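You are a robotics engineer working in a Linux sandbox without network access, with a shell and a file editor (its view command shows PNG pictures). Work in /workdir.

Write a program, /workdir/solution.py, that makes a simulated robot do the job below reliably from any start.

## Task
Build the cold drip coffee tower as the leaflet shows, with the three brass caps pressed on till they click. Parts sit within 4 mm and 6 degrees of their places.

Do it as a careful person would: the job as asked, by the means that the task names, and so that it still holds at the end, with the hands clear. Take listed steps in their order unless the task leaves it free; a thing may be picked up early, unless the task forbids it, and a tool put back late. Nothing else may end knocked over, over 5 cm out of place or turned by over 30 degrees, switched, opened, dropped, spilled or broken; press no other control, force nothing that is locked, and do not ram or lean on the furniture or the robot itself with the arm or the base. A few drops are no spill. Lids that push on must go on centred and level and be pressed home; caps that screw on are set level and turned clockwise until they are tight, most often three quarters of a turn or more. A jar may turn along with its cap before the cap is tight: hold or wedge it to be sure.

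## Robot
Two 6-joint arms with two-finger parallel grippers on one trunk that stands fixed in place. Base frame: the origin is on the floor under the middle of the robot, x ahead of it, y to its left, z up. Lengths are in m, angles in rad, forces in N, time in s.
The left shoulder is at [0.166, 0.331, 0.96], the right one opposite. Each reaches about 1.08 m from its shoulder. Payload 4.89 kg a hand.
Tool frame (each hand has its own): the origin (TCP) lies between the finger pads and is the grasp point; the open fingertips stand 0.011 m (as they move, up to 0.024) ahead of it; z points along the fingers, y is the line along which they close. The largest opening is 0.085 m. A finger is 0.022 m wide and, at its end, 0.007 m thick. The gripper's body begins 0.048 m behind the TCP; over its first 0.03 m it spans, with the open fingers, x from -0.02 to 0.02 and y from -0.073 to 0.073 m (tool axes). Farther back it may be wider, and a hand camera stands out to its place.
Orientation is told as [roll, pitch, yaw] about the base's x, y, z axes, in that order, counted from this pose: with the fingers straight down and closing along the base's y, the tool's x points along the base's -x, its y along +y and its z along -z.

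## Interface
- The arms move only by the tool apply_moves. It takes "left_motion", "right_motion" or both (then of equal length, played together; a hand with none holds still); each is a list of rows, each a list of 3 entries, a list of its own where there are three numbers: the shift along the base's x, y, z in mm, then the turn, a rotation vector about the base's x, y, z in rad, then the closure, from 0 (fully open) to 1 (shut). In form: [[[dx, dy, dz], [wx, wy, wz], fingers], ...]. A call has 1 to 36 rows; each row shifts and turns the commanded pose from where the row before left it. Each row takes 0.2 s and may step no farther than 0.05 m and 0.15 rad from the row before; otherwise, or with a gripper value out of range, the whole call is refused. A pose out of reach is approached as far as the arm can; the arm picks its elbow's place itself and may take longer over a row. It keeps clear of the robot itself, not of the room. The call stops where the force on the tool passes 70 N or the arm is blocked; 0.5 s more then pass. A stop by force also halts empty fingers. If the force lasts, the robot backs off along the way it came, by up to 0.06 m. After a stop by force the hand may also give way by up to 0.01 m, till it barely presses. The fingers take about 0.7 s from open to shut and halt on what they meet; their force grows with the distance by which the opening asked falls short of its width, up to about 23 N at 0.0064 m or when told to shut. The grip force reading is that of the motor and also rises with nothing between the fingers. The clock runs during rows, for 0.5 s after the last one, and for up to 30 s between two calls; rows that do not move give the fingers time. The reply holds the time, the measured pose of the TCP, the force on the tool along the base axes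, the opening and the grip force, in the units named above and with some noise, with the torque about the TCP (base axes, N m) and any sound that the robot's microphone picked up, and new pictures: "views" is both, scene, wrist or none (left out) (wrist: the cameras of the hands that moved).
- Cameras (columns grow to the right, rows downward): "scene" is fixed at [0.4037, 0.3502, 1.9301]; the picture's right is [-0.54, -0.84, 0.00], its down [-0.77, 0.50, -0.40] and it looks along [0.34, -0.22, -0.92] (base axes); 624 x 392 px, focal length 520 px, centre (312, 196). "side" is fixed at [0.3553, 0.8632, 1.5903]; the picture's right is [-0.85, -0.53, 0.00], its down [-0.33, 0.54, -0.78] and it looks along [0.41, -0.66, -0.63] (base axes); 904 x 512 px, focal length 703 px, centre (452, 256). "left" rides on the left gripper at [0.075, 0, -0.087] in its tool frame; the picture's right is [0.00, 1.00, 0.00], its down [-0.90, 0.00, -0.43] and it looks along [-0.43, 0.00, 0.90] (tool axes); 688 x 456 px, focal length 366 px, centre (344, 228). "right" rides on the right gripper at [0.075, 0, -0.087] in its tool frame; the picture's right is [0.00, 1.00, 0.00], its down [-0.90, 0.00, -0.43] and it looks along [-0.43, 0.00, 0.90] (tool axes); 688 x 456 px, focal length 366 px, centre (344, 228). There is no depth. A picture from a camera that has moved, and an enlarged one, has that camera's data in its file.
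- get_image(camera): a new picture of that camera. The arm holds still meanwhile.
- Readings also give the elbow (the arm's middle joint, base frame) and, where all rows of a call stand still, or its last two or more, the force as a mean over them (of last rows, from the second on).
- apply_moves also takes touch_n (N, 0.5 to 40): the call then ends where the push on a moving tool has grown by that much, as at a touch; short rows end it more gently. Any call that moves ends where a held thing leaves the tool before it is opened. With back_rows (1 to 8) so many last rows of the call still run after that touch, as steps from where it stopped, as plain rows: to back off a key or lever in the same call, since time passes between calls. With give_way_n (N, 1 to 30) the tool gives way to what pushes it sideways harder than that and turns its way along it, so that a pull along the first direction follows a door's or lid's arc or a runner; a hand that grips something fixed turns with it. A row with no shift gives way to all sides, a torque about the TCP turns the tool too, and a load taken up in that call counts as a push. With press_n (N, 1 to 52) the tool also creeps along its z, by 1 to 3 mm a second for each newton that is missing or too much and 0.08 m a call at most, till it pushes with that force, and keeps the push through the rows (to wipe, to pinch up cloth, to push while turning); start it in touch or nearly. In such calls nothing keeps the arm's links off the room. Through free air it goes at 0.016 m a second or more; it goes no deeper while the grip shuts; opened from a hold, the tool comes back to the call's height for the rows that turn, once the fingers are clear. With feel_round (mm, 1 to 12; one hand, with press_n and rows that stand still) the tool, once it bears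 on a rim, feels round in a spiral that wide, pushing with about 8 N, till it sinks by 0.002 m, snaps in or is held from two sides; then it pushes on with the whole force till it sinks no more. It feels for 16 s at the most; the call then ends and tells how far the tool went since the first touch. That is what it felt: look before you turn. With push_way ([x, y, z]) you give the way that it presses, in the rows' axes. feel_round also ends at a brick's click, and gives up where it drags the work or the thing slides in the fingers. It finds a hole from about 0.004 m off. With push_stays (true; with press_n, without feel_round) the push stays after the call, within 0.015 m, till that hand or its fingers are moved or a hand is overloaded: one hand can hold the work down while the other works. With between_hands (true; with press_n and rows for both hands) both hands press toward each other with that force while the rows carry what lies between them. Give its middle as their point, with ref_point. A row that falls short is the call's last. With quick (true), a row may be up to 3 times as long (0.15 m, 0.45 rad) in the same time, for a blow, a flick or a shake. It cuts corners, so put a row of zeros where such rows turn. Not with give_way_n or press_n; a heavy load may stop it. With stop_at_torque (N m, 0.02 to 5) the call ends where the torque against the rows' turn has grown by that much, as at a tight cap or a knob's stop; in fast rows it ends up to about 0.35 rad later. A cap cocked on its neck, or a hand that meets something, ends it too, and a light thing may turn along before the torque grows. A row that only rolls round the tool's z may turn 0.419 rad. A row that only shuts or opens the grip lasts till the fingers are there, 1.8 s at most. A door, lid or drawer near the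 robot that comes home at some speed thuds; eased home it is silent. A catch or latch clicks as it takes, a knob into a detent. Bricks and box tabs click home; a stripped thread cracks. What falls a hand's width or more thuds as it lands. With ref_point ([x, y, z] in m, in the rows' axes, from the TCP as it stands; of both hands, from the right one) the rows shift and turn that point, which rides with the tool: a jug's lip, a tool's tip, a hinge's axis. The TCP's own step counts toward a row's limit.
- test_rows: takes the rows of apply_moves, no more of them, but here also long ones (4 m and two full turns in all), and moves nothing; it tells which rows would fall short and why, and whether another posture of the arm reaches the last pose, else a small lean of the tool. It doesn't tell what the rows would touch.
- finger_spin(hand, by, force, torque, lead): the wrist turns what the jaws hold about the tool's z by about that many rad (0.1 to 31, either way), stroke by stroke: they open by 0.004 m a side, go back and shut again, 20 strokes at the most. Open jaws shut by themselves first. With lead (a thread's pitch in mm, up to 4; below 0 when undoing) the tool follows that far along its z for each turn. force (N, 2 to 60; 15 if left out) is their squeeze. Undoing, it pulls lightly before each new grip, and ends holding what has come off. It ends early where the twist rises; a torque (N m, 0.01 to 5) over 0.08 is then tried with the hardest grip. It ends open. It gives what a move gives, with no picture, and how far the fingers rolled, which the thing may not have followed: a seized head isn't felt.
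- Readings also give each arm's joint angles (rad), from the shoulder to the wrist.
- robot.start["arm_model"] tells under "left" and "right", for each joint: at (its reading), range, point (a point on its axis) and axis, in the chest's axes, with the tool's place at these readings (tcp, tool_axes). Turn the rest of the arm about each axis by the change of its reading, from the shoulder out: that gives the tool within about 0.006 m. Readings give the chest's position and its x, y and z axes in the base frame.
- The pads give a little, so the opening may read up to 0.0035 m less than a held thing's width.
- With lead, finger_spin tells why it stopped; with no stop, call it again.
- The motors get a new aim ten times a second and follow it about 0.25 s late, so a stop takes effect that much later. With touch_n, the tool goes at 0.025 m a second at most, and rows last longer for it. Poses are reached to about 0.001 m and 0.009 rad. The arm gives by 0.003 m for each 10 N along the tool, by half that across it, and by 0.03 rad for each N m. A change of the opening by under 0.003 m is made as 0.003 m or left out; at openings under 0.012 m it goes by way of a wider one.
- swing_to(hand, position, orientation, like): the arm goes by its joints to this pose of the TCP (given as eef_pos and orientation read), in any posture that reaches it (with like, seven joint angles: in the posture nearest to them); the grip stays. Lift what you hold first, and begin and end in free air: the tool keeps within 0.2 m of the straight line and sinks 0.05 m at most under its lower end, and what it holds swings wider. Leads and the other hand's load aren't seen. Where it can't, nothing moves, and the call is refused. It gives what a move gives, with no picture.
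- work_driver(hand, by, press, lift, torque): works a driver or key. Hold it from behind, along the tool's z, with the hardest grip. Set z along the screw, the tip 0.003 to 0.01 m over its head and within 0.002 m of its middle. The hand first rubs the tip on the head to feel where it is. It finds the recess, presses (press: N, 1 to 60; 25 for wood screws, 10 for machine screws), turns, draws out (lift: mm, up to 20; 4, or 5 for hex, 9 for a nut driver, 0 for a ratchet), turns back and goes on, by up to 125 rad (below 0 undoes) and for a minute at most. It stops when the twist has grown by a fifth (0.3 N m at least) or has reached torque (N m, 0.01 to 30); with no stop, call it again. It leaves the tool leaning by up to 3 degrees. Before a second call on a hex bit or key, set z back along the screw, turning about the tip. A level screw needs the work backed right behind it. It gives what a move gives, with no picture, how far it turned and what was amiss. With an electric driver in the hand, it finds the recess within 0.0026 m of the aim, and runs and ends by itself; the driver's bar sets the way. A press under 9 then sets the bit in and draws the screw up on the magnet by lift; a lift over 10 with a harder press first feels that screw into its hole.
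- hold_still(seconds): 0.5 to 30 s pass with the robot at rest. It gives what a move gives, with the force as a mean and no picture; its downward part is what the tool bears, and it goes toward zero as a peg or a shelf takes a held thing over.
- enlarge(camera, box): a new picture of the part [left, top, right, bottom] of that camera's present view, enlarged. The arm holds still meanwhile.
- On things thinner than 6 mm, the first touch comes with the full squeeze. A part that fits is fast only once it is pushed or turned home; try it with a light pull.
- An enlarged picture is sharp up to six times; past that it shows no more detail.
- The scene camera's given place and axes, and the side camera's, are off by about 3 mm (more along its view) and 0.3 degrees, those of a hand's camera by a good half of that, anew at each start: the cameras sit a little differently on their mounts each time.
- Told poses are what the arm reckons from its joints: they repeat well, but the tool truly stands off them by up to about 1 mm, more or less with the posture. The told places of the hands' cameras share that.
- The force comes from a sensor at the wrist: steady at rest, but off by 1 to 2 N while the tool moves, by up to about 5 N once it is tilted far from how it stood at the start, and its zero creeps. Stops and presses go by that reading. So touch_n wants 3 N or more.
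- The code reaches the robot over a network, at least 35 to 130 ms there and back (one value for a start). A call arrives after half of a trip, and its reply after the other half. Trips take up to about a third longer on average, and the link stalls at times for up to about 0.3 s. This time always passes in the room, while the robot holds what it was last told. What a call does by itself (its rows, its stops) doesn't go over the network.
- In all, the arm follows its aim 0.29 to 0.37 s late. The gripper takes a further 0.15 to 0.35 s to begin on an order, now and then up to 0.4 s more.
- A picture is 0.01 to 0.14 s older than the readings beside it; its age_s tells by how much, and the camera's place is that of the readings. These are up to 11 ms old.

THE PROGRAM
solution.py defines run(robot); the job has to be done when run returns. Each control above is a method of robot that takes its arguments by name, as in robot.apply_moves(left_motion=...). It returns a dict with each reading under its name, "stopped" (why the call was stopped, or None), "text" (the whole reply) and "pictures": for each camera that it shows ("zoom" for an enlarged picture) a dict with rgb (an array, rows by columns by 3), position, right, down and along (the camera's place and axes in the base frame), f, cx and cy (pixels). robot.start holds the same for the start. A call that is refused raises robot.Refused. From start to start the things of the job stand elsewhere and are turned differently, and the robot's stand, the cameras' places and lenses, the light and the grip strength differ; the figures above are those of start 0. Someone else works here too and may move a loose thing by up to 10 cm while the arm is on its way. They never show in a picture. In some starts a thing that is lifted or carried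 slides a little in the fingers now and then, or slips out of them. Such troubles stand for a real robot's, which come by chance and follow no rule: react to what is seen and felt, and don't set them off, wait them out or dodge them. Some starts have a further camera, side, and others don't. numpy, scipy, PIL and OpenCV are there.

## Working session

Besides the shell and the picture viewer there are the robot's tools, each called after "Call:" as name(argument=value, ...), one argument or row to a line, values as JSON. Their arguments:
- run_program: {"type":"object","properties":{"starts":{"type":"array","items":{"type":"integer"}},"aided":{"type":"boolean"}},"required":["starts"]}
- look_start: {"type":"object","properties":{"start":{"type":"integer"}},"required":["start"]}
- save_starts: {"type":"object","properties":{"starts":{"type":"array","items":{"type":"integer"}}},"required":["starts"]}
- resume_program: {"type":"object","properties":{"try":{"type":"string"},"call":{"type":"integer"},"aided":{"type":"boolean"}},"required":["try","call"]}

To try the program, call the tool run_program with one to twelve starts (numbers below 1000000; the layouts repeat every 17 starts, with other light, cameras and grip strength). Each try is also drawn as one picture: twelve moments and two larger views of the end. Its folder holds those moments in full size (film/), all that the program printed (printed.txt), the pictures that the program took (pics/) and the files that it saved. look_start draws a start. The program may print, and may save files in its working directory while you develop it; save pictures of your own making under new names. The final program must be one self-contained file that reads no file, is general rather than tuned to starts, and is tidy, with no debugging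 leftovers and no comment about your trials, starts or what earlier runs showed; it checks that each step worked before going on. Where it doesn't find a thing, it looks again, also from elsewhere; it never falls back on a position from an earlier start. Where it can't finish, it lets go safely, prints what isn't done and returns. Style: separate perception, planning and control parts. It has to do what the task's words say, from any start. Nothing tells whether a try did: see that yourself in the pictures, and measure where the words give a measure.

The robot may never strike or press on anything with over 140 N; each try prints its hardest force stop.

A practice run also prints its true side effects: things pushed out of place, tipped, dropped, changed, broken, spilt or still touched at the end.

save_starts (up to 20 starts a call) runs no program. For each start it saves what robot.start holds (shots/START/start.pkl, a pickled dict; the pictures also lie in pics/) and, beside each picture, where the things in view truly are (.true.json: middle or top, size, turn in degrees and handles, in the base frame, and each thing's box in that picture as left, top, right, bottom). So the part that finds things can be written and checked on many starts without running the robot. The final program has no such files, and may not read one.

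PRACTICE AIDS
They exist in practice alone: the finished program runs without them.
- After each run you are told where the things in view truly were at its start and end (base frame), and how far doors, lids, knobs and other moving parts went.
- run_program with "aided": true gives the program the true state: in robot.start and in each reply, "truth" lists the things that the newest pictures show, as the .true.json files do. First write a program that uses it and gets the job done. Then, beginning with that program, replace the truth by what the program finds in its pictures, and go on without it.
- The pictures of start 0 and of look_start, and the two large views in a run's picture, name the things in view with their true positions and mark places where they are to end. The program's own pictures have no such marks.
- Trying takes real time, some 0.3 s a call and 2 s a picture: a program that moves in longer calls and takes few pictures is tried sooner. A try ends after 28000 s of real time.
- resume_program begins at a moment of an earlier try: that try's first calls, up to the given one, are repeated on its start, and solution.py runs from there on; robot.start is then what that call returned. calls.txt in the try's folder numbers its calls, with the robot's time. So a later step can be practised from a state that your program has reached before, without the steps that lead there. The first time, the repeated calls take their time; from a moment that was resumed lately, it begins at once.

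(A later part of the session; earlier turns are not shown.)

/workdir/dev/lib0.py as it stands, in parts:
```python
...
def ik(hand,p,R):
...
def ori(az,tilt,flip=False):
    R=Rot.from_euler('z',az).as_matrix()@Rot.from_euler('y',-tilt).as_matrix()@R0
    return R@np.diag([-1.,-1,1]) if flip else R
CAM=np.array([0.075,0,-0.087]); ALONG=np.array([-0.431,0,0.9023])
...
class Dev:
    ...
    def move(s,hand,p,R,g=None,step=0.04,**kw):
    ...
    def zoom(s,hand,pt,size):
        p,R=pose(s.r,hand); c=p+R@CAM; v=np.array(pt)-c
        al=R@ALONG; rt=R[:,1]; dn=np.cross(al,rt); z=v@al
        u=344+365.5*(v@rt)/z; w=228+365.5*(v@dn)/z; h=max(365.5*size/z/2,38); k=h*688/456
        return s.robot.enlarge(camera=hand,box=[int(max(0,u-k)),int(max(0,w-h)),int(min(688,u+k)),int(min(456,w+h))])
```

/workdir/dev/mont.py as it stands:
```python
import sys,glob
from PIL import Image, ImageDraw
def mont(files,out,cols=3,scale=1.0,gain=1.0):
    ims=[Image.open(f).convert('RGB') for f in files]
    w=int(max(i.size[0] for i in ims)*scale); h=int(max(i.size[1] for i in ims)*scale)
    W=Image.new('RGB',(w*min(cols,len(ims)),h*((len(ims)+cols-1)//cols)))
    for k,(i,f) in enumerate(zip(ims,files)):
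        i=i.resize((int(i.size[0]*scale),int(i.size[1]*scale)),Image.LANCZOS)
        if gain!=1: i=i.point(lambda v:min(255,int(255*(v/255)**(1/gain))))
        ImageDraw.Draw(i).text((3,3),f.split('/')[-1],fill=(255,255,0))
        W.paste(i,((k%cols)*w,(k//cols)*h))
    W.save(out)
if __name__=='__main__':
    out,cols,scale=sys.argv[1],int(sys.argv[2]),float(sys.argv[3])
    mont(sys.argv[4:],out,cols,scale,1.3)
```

Call:
run_program(
  starts=[0],
)

```text
start 0: the program ran to its end; ended at 18 s after 28 calls; force stops 0; side effects: none; picture: runs/004_start0/film.png
truly, at the start (base frame, m): tower base middle [0.841, 0.058, 0.757], turned -89.0 degrees; long post middle [0.775, 0.49, 0.831], turned -90.0 degrees; short post middle [0.775, 0.43, 0.816], turned -90.0 degrees; long post middle [0.835, 0.49, 0.831], turned -90.0 degrees; short post middle [0.835, 0.43, 0.816], turned -90.0 degrees; long post middle [0.895, 0.49, 0.831], turned -90.0 degrees; short post middle [0.895, 0.43, 0.816], turned -90.0 degrees; tower plate middle [0.75, 0.27, 0.771], turned -90.0 degrees; tower plate middle [0.96, 0.27, 0.771], turned 90.0 degrees; carafe middle [0.671, -0.061, 0.781], turned 166.0 degrees; drip funnel middle [0.95, -0.35, 0.808], turned -90.0 degrees; coffee chamber middle [0.783, -0.164, 0.78], turned -28.0 degrees; filter sieve middle [0.869, -0.29, 0.771], turned -26.0 degrees; drip spreader middle [0.8, -0.412, 0.752], turned 67.0 degrees; water globe middle [0.95, -0.165, 0.833], turned -90.0 degrees; globe stopper middle [0.643, -0.325, 0.749], turned -101.0 degrees
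truly, at the end (base frame, m): tower base middle [0.841, 0.058, 0.757], turned -89.0 degrees; long post middle [0.775, 0.49, 0.831], turned -90.0 degrees; short post middle [0.775, 0.43, 0.816], turned -90.0 degrees; long post middle [0.835, 0.49, 0.831], turned -90.0 degrees; short post middle [0.835, 0.43, 0.816], turned -90.0 degrees; long post middle [0.895, 0.49, 0.831], turned -90.0 degrees; short post middle [0.895, 0.43, 0.816], turned -90.0 degrees; tower plate middle [0.75, 0.27, 0.771], turned -90.0 degrees; tower plate middle [0.96, 0.27, 0.771], turned 90.0 degrees; carafe middle [0.671, -0.061, 0.781], turned 166.0 degrees; drip funnel middle [0.95, -0.35, 0.808], turned -90.0 degrees; coffee chamber middle [0.783, -0.164, 0.78], turned -28.0 degrees; filter sieve middle [0.869, -0.29, 0.771], turned -26.0 degrees; drip spreader middle [0.8, -0.412, 0.752], turned 67.0 degrees; water globe middle [0.95, -0.165, 0.833], turned -90.0 degrees; globe stopper middle [0.643, -0.325, 0.749], turned -101.0 degrees
left [0.775, 0.46, 0.83] [0.637 0.46  0.981] [-0.43  0.12  2.28  3.1   1.29 -0.32]
left [0.7, 0.27, 0.77] [0.653 0.27  0.919] [0.03 0.29 2.02 2.71 1.58 0.03]
left [0.8, 0.1, 0.77] [0.743 0.118 0.935] [ 0.23  0.53  1.6   2.53  1.54 -0.07]
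right [0.671, -0.061, 0.78] [ 0.584 -0.088  0.93 ] [0.36 0.3  2.11 3.01 1.61 0.05]
right [0.783, -0.164, 0.78] [ 0.7   -0.164  0.934] [0.23 0.43 1.86 2.83 1.69 0.19]
right [0.8, -0.412, 0.752] [ 0.717 -0.412  0.906] [-0.24  0.4   2.01  2.94  1.45 -0.21]
right [0.643, -0.325, 0.749] [ 0.595 -0.325  0.868] [-0.1   0.3   2.34  3.19  1.52 -0.08]
```

```bash
cd /workdir; ls runs/004_start0/pics/*zoom.png | wc -l; F=($(ls runs/004_start0/pics/*zoom.png)); python3 dev/mont.py /tmp/m1.png 3 0.9 ${F[@]:0:9}; python3 dev/mont.py /tmp/m2.png 3 0.9 ${F[@]:10:10}
```

```text
20
```

View /tmp/m1.png

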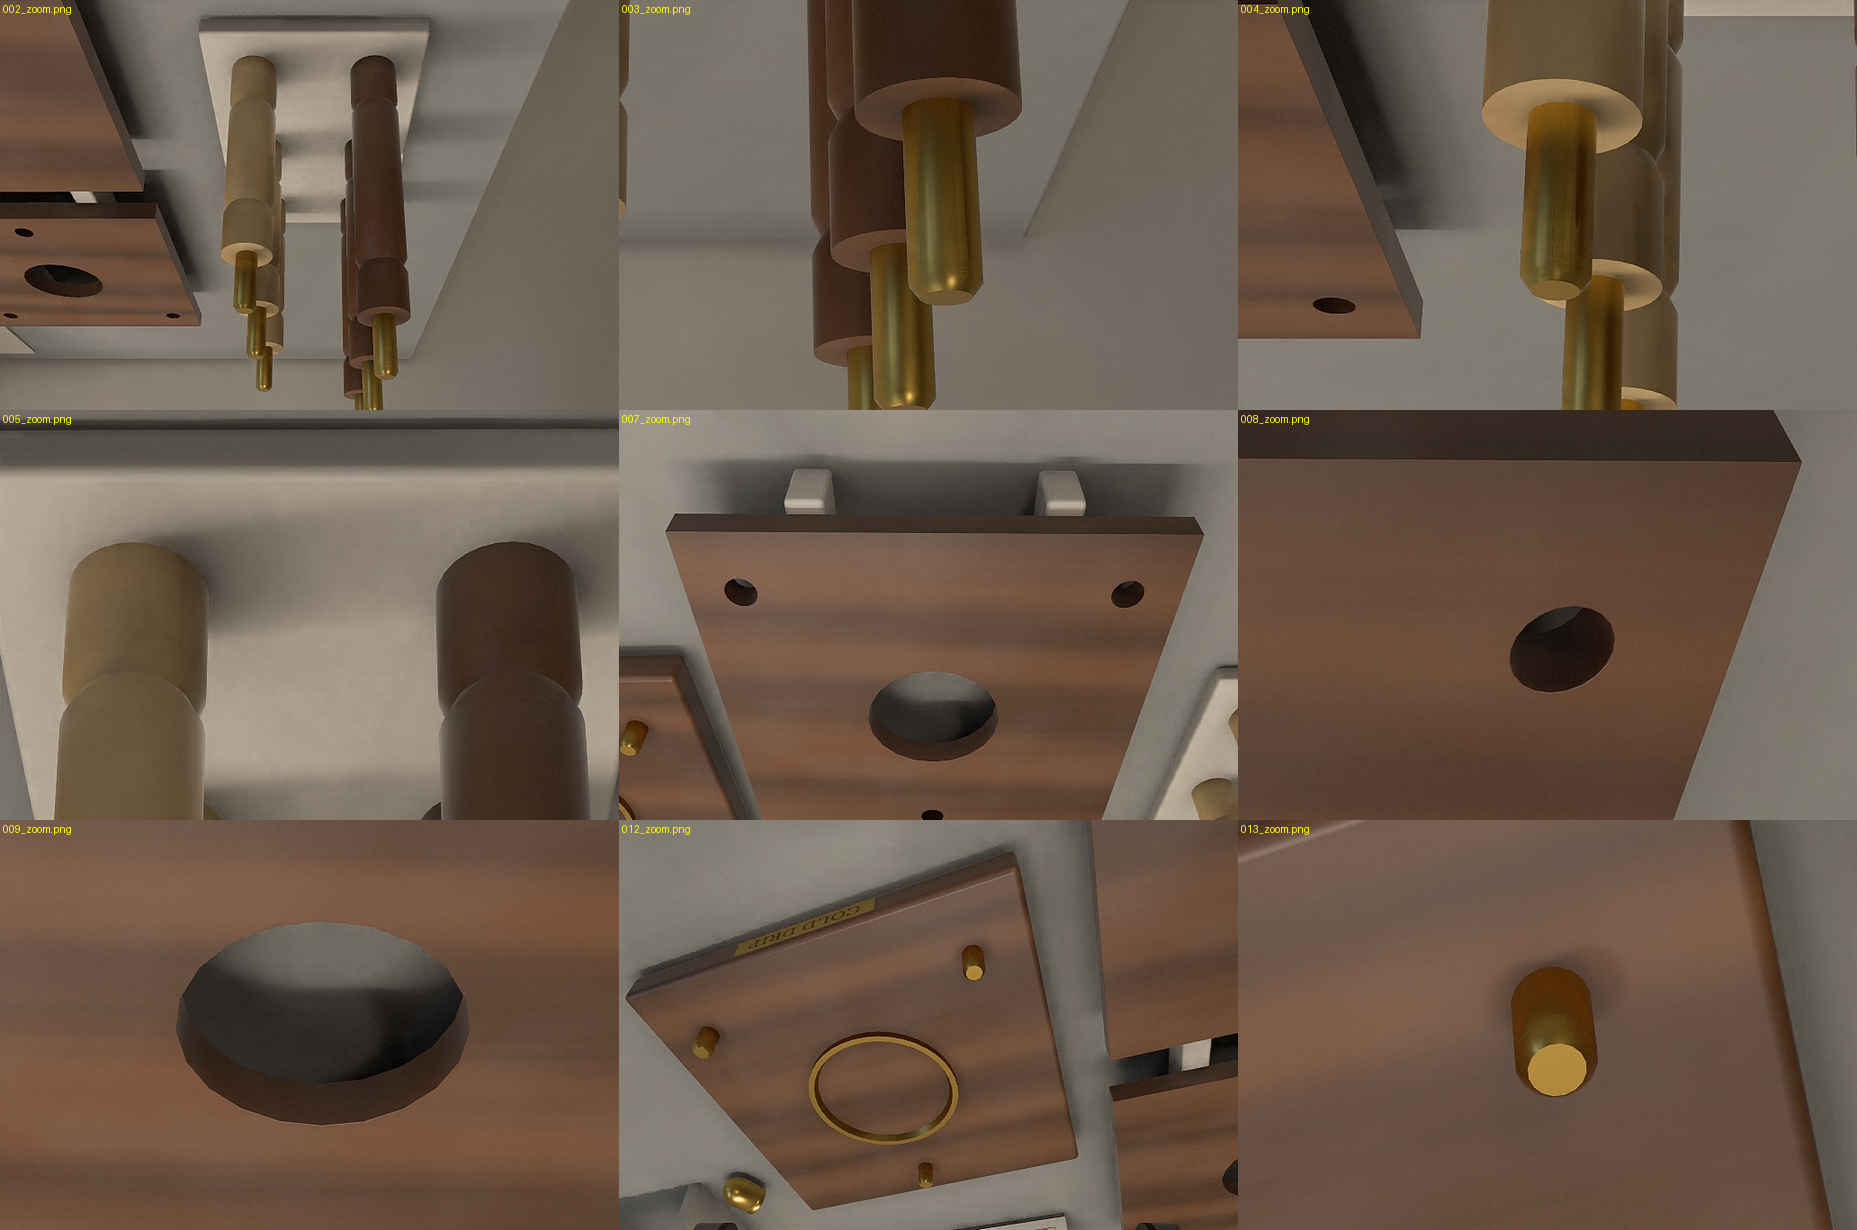

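View /tmp/m2.png

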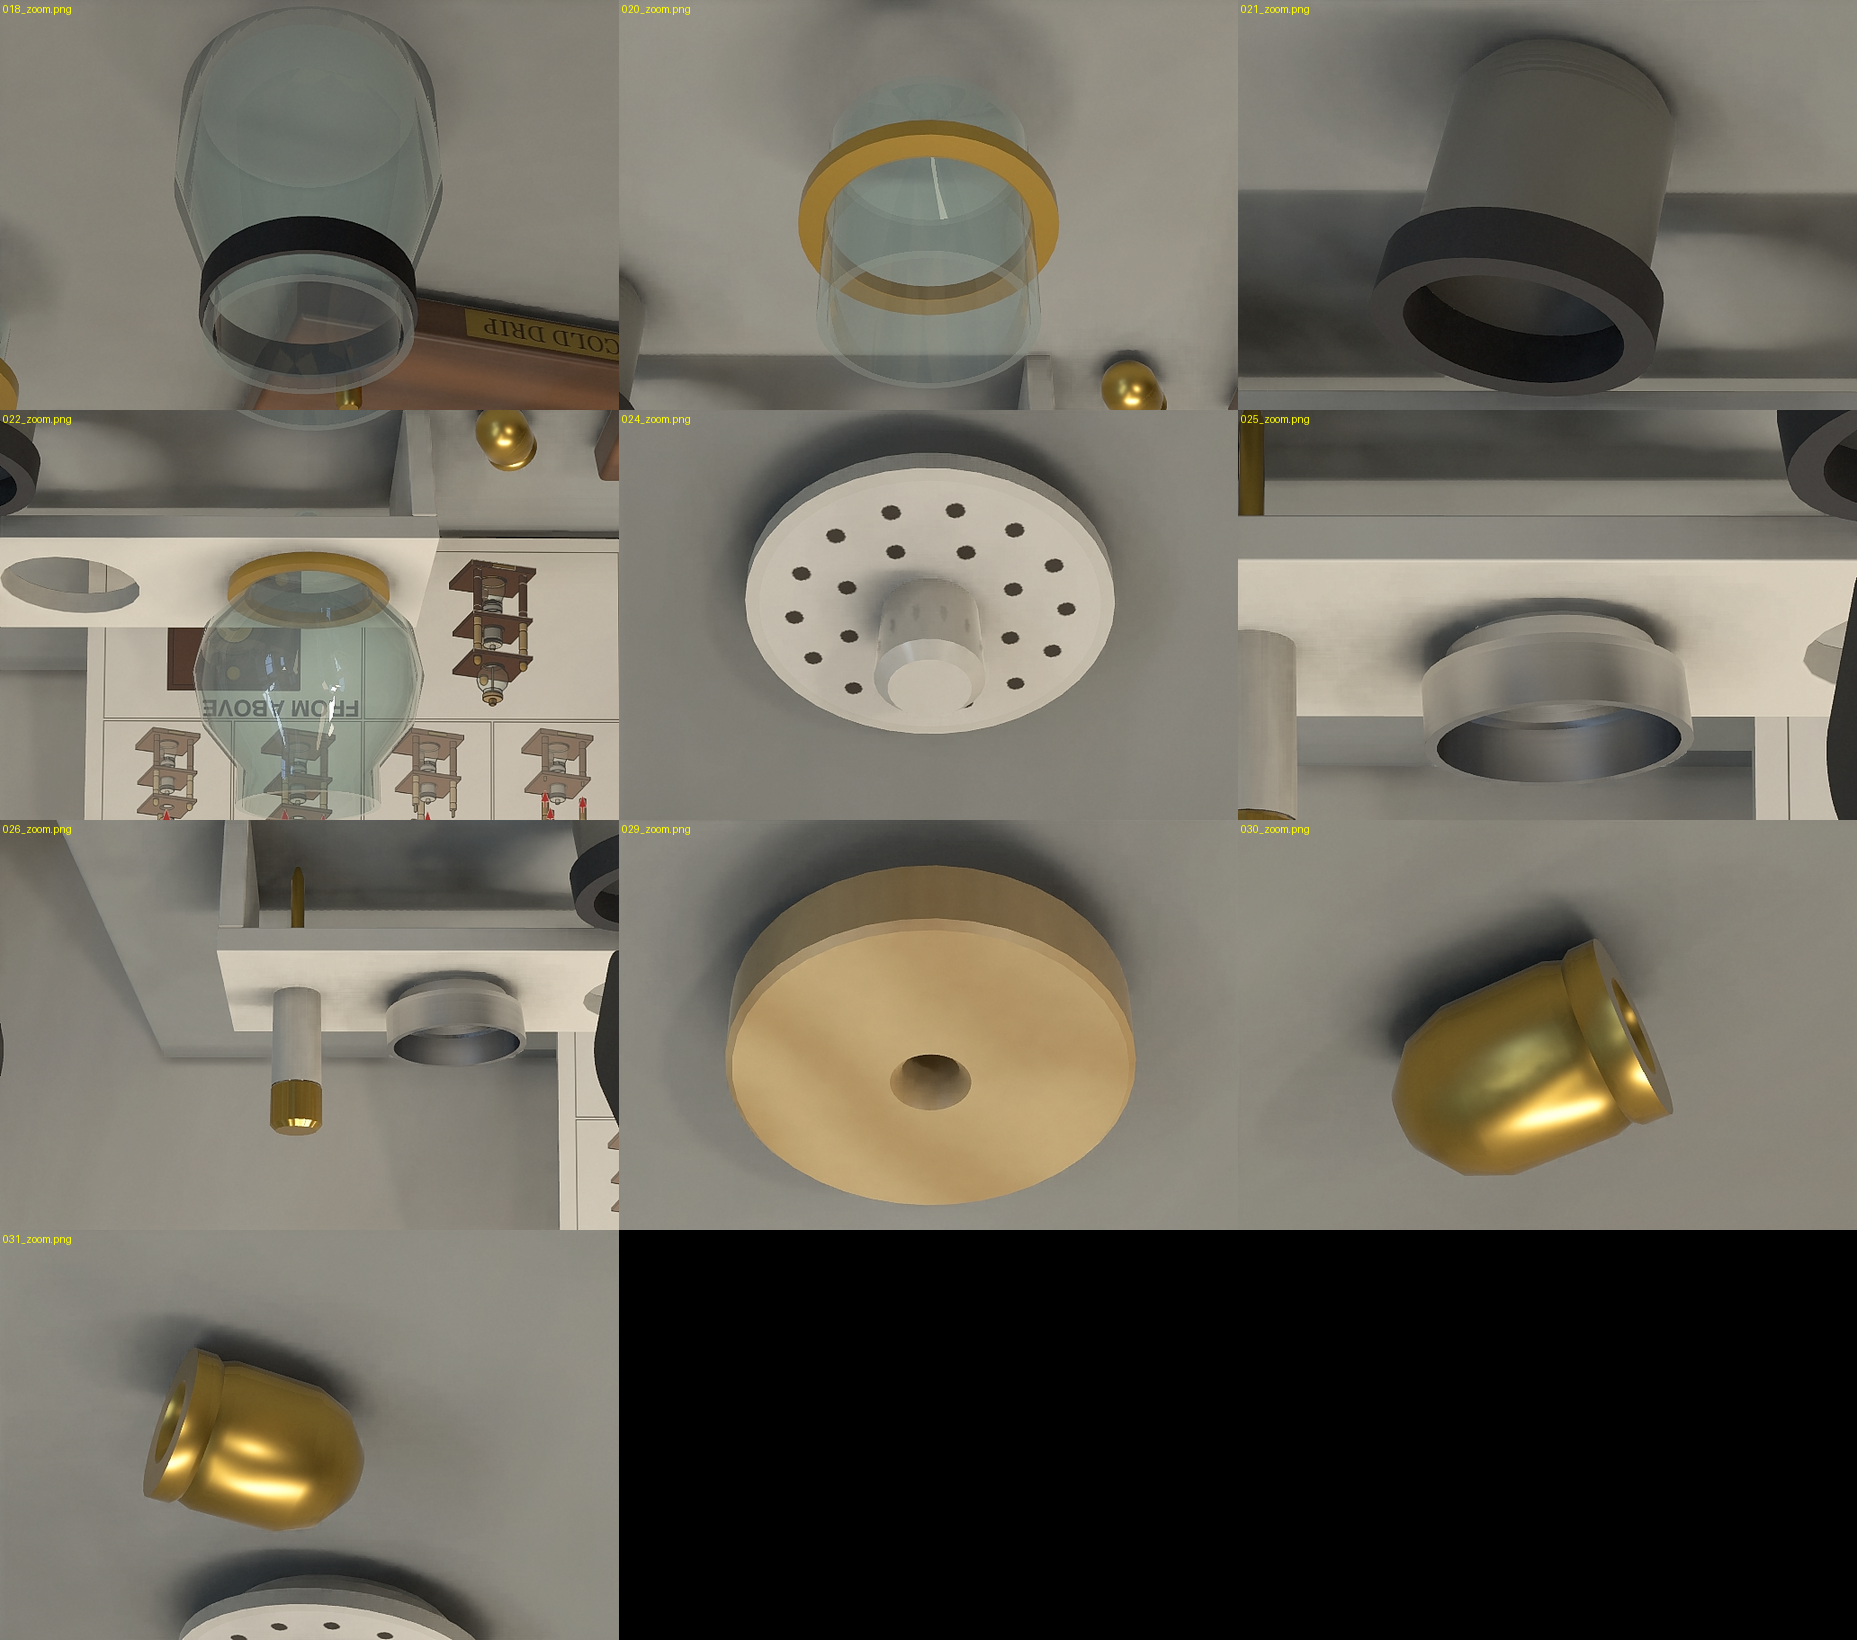

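```bash
cd /workdir; cat > dev/rect.py <<'EOF'
import json,numpy as np,cv2
def load(f):
    c=json.load(open(f[:-4]+'.json')); c={k:(np.array(v) if isinstance(v,list) else v) for k,v in c.items()}
    c['rgb']=cv2.imread(f)[:,:,::-1].copy(); return c
def proj(c,P):
    v=P-c['position']; z=v@c['along']
    return np.stack([c['cx']+c['f']*(v@c['right'])/z,c['cy']+c['f']*(v@c['down'])/z],-1)
def rect(c,o,a,b,ar,br,s=6,grid=10,gain=1.3,label=''):
    """plane o + u*a + v*b, ranges in mm, s px per mm; v is up"""
    u=np.arange(ar[0],ar[1],1/s); v=np.arange(br[1],br[0],-1/s)
    P=np.array(o)+u[None,:,None]*np.array(a)/1000+v[:,None,None]*np.array(b)/1000
    q=proj(c,P).astype(np.float32)-0.5
    im=cv2.remap(c['rgb'],q[...,0],q[...,1],cv2.INTER_CUBIC)
    im=(255*(im/255.)**(1/gain)).astype(np.uint8); ov=im.copy()
    for x in range(int(np.ceil(ar[0]/grid))*grid,int(ar[1])+1,grid):
        X=int(round((x-ar[0])*s)); cv2.line(ov,(X,0),(X,im.shape[0]),(0,255,255),1)
    for y in range(int(np.ceil(br[0]/grid))*grid,int(br[1])+1,grid):
        Y=int(round((br[1]-y)*s)); cv2.line(ov,(0,Y),(im.shape[1],Y),(0,255,255),1)
    im=cv2.addWeighted(im,0.72,ov,0.28,0)
    for x in range(int(np.ceil(ar[0]/grid))*grid,int(ar[1])+1,grid):
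        cv2.putText(im,str(x),(int((x-ar[0])*s)+1,10),0,0.35,(255,255,0),1)
    for y in range(int(np.ceil(br[0]/grid))*grid,int(br[1])+1,grid):
        cv2.putText(im,str(y),(0,int((br[1]-y)*s)-1),0,0.35,(255,255,0),1)
    if label: cv2.putText(im,label,(25,25),0,0.5,(255,80,80),1)
    return im
def side(c,xy,z0,w,h,s=6,lo=-5,**k):
    d=np.array([xy[0],xy[1],0])-c['position']; d[2]=0; d/=np.linalg.norm(d)
    return rect(c,[xy[0],xy[1],z0],[d[1],-d[0],0],[0,0,1],(-w,w),(lo,h),s,**k)
def save(ims,out,cols=None):
    cols=cols or len(ims); rows=[]
    for i in range(0,len(ims),cols):
        r=ims[i:i+cols]; H=max(x.shape[0] for x in r)
        rows.append(np.hstack([np.pad(x,((0,H-x.shape[0]),(0,4),(0,0))) for x in r]))
    W=max(r.shape[1] for r in rows)
    cv2.imwrite(out,np.vstack([np.pad(r,((0,4),(0,W-r.shape[1]),(0,0))) for r in rows])[:,:,::-1])
EOF
cat > dev/e2.py <<'EOF'
def run(robot):
    D=Dev(robot)
    def cam(hand,c,az,tilt,targets):
        R=ori(az,tilt); p=np.array(c)-R@CAM
        q=ik(hand,p,R); print(hand,p.round(3),None if q is None else q.round(2))
        D.move(hand,p,R,views='wrist')
        for e,sz in targets: D.zoom(hand,e,sz)
    cam('right',[0.45,-0.12,0.785],0,1.0,[([0.671,-0.061,0.781],0.10),([0.783,-0.164,0.78],0.10)])
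    cam('right',[0.46,-0.28,0.775],0,1.0,[([0.869,-0.29,0.771],0.08),([0.95,-0.165,0.83],0.14),([0.643,-0.325,0.749],0.045),([0.95,-0.35,0.80],0.08)])
    cam('right',[0.46,-0.47,0.765],0,1.0,[([0.8,-0.412,0.752],0.05),([0.95,-0.41,0.81],0.14),([0.95,-0.35,0.80],0.08),([0.725,-0.39,0.75],0.04)])
    cam('left',[0.46,0.55,0.80],-0.1,1.0,[([0.775,0.46,0.83],0.19),([0.775,0.49,0.89],0.06),([0.775,0.43,0.86],0.06)])
    cam('left',[0.46,0.20,0.775],-0.2,1.0,[([0.775,0.125,0.765],0.05),([0.841,0.058,0.76],0.08),([0.66,0.27,0.76],0.14)])
    # hands
    D.move('left',[0.55,0.35,1.0],ori(0,0))
    D.move('right',[0.50,-0.25,1.0],ori(0.3,0.9))
    cam('right',[0.55,-0.25,1.06],np.pi/2,1.125,[])
    for yaw,g in ((0,0),(np.pi/2,0),(np.pi/2,0.35),(np.pi/2,0.73),(np.pi/2,1)):
        D.move('left',[0.55,0.20,1.0],ori(yaw,0),g=g)
        robot.hold_still(seconds=1)
        print(D.r['left_grip_width'])
        if g==0: D.zoom('right',[0.55,0.2,1.13],0.42)
        D.zoom('right',[0.55,0.2,1.05],0.17)
        robot.get_image(camera='left')
EOF
cat dev/lib0.py dev/e2.py > solution.py
```

```text
(no output)
```

Call:
run_program(
  starts=[0],
)

```text
start 0: the program ran to its end; ended at 39 s after 46 calls; force stops 0; side effects: none; picture: runs/005_start0/film.png
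truly, at the start (base frame, m): tower base middle [0.841, 0.058, 0.757], turned -89.0 degrees; long post middle [0.775, 0.49, 0.831], turned -90.0 degrees; short post middle [0.775, 0.43, 0.816], turned -90.0 degrees; long post middle [0.835, 0.49, 0.831], turned -90.0 degrees; short post middle [0.835, 0.43, 0.816], turned -90.0 degrees; long post middle [0.895, 0.49, 0.831], turned -90.0 degrees; short post middle [0.895, 0.43, 0.816], turned -90.0 degrees; tower plate middle [0.75, 0.27, 0.771], turned -90.0 degrees; tower plate middle [0.96, 0.27, 0.771], turned 90.0 degrees; carafe middle [0.671, -0.061, 0.781], turned 166.0 degrees; drip funnel middle [0.95, -0.35, 0.808], turned -90.0 degrees; coffee chamber middle [0.783, -0.164, 0.78], turned -28.0 degrees; filter sieve middle [0.869, -0.29, 0.771], turned -26.0 degrees; drip spreader middle [0.8, -0.412, 0.752], turned 67.0 degrees; water globe middle [0.95, -0.165, 0.833], turned -90.0 degrees; globe stopper middle [0.643, -0.325, 0.749], turned -101.0 degrees
truly, at the end (base frame, m): tower base middle [0.841, 0.058, 0.757], turned -89.0 degrees; long post middle [0.775, 0.49, 0.831], turned -90.0 degrees; short post middle [0.775, 0.43, 0.816], turned -90.0 degrees; long post middle [0.835, 0.49, 0.831], turned -90.0 degrees; short post middle [0.835, 0.43, 0.816], turned -90.0 degrees; long post middle [0.895, 0.49, 0.831], turned -90.0 degrees; short post middle [0.895, 0.43, 0.816], turned -90.0 degrees; tower plate middle [0.75, 0.27, 0.771], turned -90.0 degrees; tower plate middle [0.96, 0.27, 0.771], turned 90.0 degrees; carafe middle [0.671, -0.061, 0.781], turned 166.0 degrees; drip funnel middle [0.95, -0.35, 0.808], turned -90.0 degrees; coffee chamber middle [0.783, -0.164, 0.78], turned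 -28.0 degrees; filter sieve middle [0.869, -0.29, 0.771], turned -26.0 degrees; drip spreader middle [0.8, -0.412, 0.752], turned 67.0 degrees; water globe middle [0.95, -0.165, 0.833], turned -90.0 degrees; globe stopper middle [0.643, -0.325, 0.749], turned -101.0 degrees
right [ 0.564 -0.12   0.801] [0.46 0.85 2.23 4.02 1.96 0.26]
right [ 0.574 -0.28   0.791] [0.02 0.91 2.43 4.34 1.59 0.01]
right [ 0.574 -0.47   0.781] [-0.6   0.96  2.51  4.38  1.08 -0.35]
left [0.573 0.539 0.816] [-0.83  0.76  2.52  4.03  0.83 -0.62]
left [0.571 0.177 0.791] [0.21 0.89 2.35 4.24 1.58 0.  ]
right [ 0.55  -0.139  1.09 ] [-0.15  0.05  1.94  1.69  0.47 -1.9 ]
0.0852
0.0852
0.0553
0.0231
0.0
```

```bash
cd /workdir; ls runs/005_start0/pics/*.png | xargs -n1 basename | tr '\n' ' '; cat > /tmp/a.py <<'EOF'
import sys; sys.path.insert(0,'/workdir/dev')
from rect import *
import glob
Z=[load(f) for f in sorted(glob.glob('runs/005_start0/pics/*zoom.png'))]
ims=[side(Z[0],[0.671,-0.061],0.74,42,90),side(Z[1],[0.783,-0.164],0.74,42,90),side(Z[2],[0.869,-0.29],0.74,35,90),side(Z[3],[0.95,-0.165],0.77,50,130,s=4.2),
 side(Z[4],[0.643,-0.325],0.74,33,28,s=8),side(Z[6],[0.8,-0.412],0.74,32,30,s=8),side(Z[8],[0.95,-0.35],0.77,33,65,s=6),side(Z[7],[0.95,-0.412],0.74,25,140,s=4)]
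save(ims,'/tmp/m1.png',4)
EOF
python3 /tmp/a.py
```

```text
000_left.png 000_right.png 000_scene.png 000_side.png 001_right.png 002_zoom.png 003_zoom.png 004_right.png 005_zoom.png 006_zoom.png 007_zoom.png 008_zoom.png 010_right.png 011_zoom.png 012_zoom.png 013_zoom.png 014_zoom.png 015_left.png 016_zoom.png 017_zoom.png 019_zoom.png 020_left.png 021_zoom.png 022_zoom.png 023_zoom.png 027_right.png 031_zoom.png 032_zoom.png 033_left.png 037_zoom.png 038_zoom.png 039_left.png 042_zoom.png 043_left.png 047_zoom.png 048_left.png 051_zoom.png 053_left.png 
```

View /tmp/m1.png

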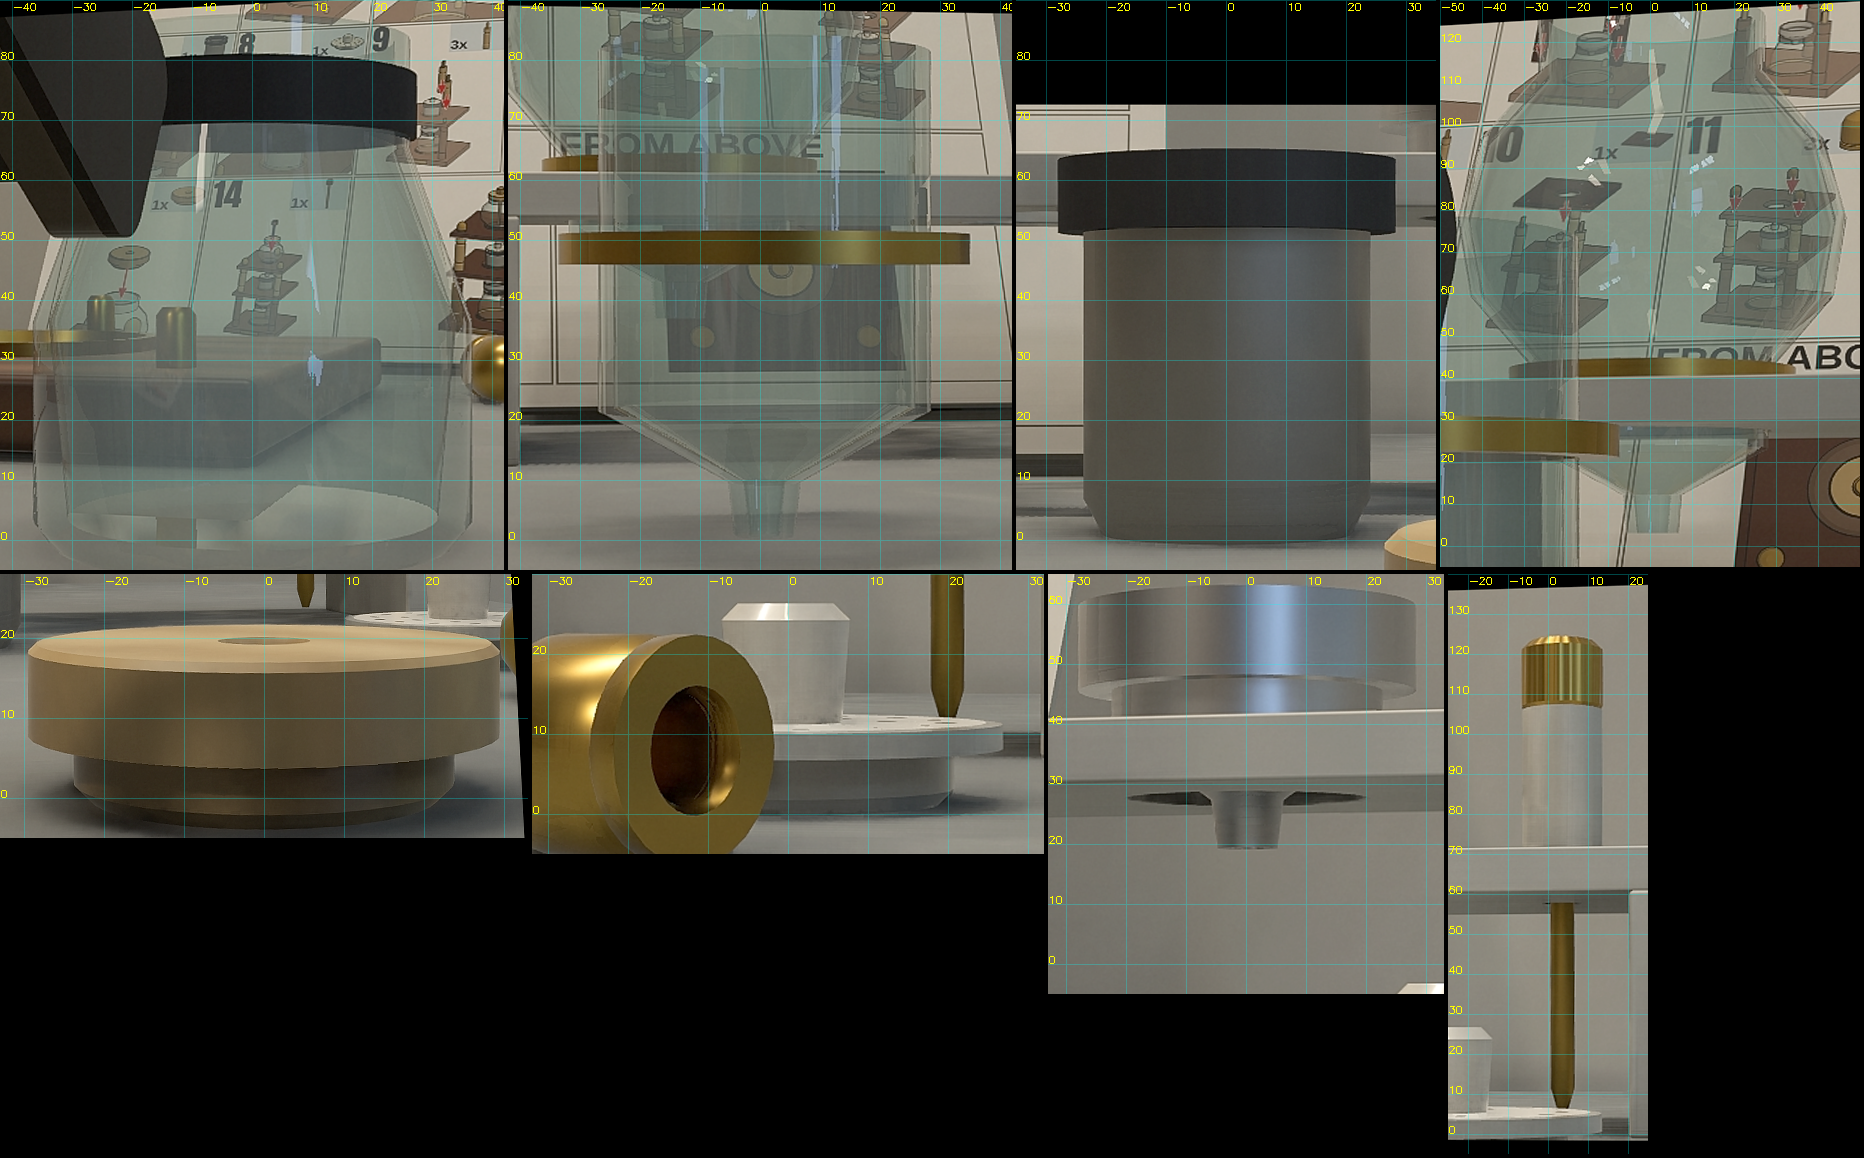

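```bash
cd /workdir; cat > /tmp/a.py <<'EOF'
import sys; sys.path.insert(0,'/workdir/dev')
from rect import *
L=lambda n,r='005':load(f'runs/{r}_start0/pics/{n:03d}_zoom.png')
ims=[side(L(16),[0.775,0.49],0.75,20,170,s=3.2),side(L(16),[0.775,0.43],0.75,20,170,s=3.2),side(L(17),[0.775,0.49],0.75,15,168,lo=125,s=12,grid=5),side(L(21),[0.773,0.127],0.74,15,40,s=12,grid=5),
 rect(L(7,'004'),[0.75,0.27,0.777],[0,-1,0],[1,0,0],(-100,100),(-100,80),s=3),
 rect(L(8,'004'),[0.68,0.34,0.777],[0,-1,0],[1,0,0],(-15,15),(-15,15),s=12,grid=5),
 rect(L(9,'004'),[0.75,0.27,0.777],[0,-1,0],[1,0,0],(-35,35),(-35,35),s=6),
 rect(L(12,'004'),[0.841,0.058,0.762],[0,-1,0],[1,0,0],(-105,105),(-105,105),s=3),
 rect(L(29,'004'),[0.643,-0.325,0.759],[0,-1,0],[1,0,0],(-32,32),(-32,32),s=6),
 rect(L(30,'004'),[0.66,-0.225,0.751],[0,-1,0],[1,0,0],(-30,30),(-30,30),s=8,grid=5),
 rect(L(21,'004'),[0.869,-0.29,0.802],[0,-1,0],[1,0,0],(-32,32),(-32,32),s=5),
 rect(L(18,'004'),[0.671,-0.061,0.822],[0,-1,0],[1,0,0],(-32,32),(-32,32),s=5),
 ]
save(ims[:6],'/tmp/m1.png'); save(ims[6:],'/tmp/m2.png',3)
o=[0.55,0.2,1.0]
ims=[rect(L(31),o,[1,0,0],[0,0,1],(-160,130),(-40,340),s=1.6,grid=20),rect(L(32),o,[1,0,0],[0,0,1],(-120,70),(-30,135),s=3.4),rect(L(38),o,[1,0,0],[0,0,1],(-85,85),(-30,135),s=3.4)]+[rect(L(n),o,[1,0,0],[0,0,1],(-75,75),(-30,110),s=3.6) for n in (42,47,51)]
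save(ims,'/tmp/m3.png',3)
EOF
python3 /tmp/a.py
```

```text
(no output)
```

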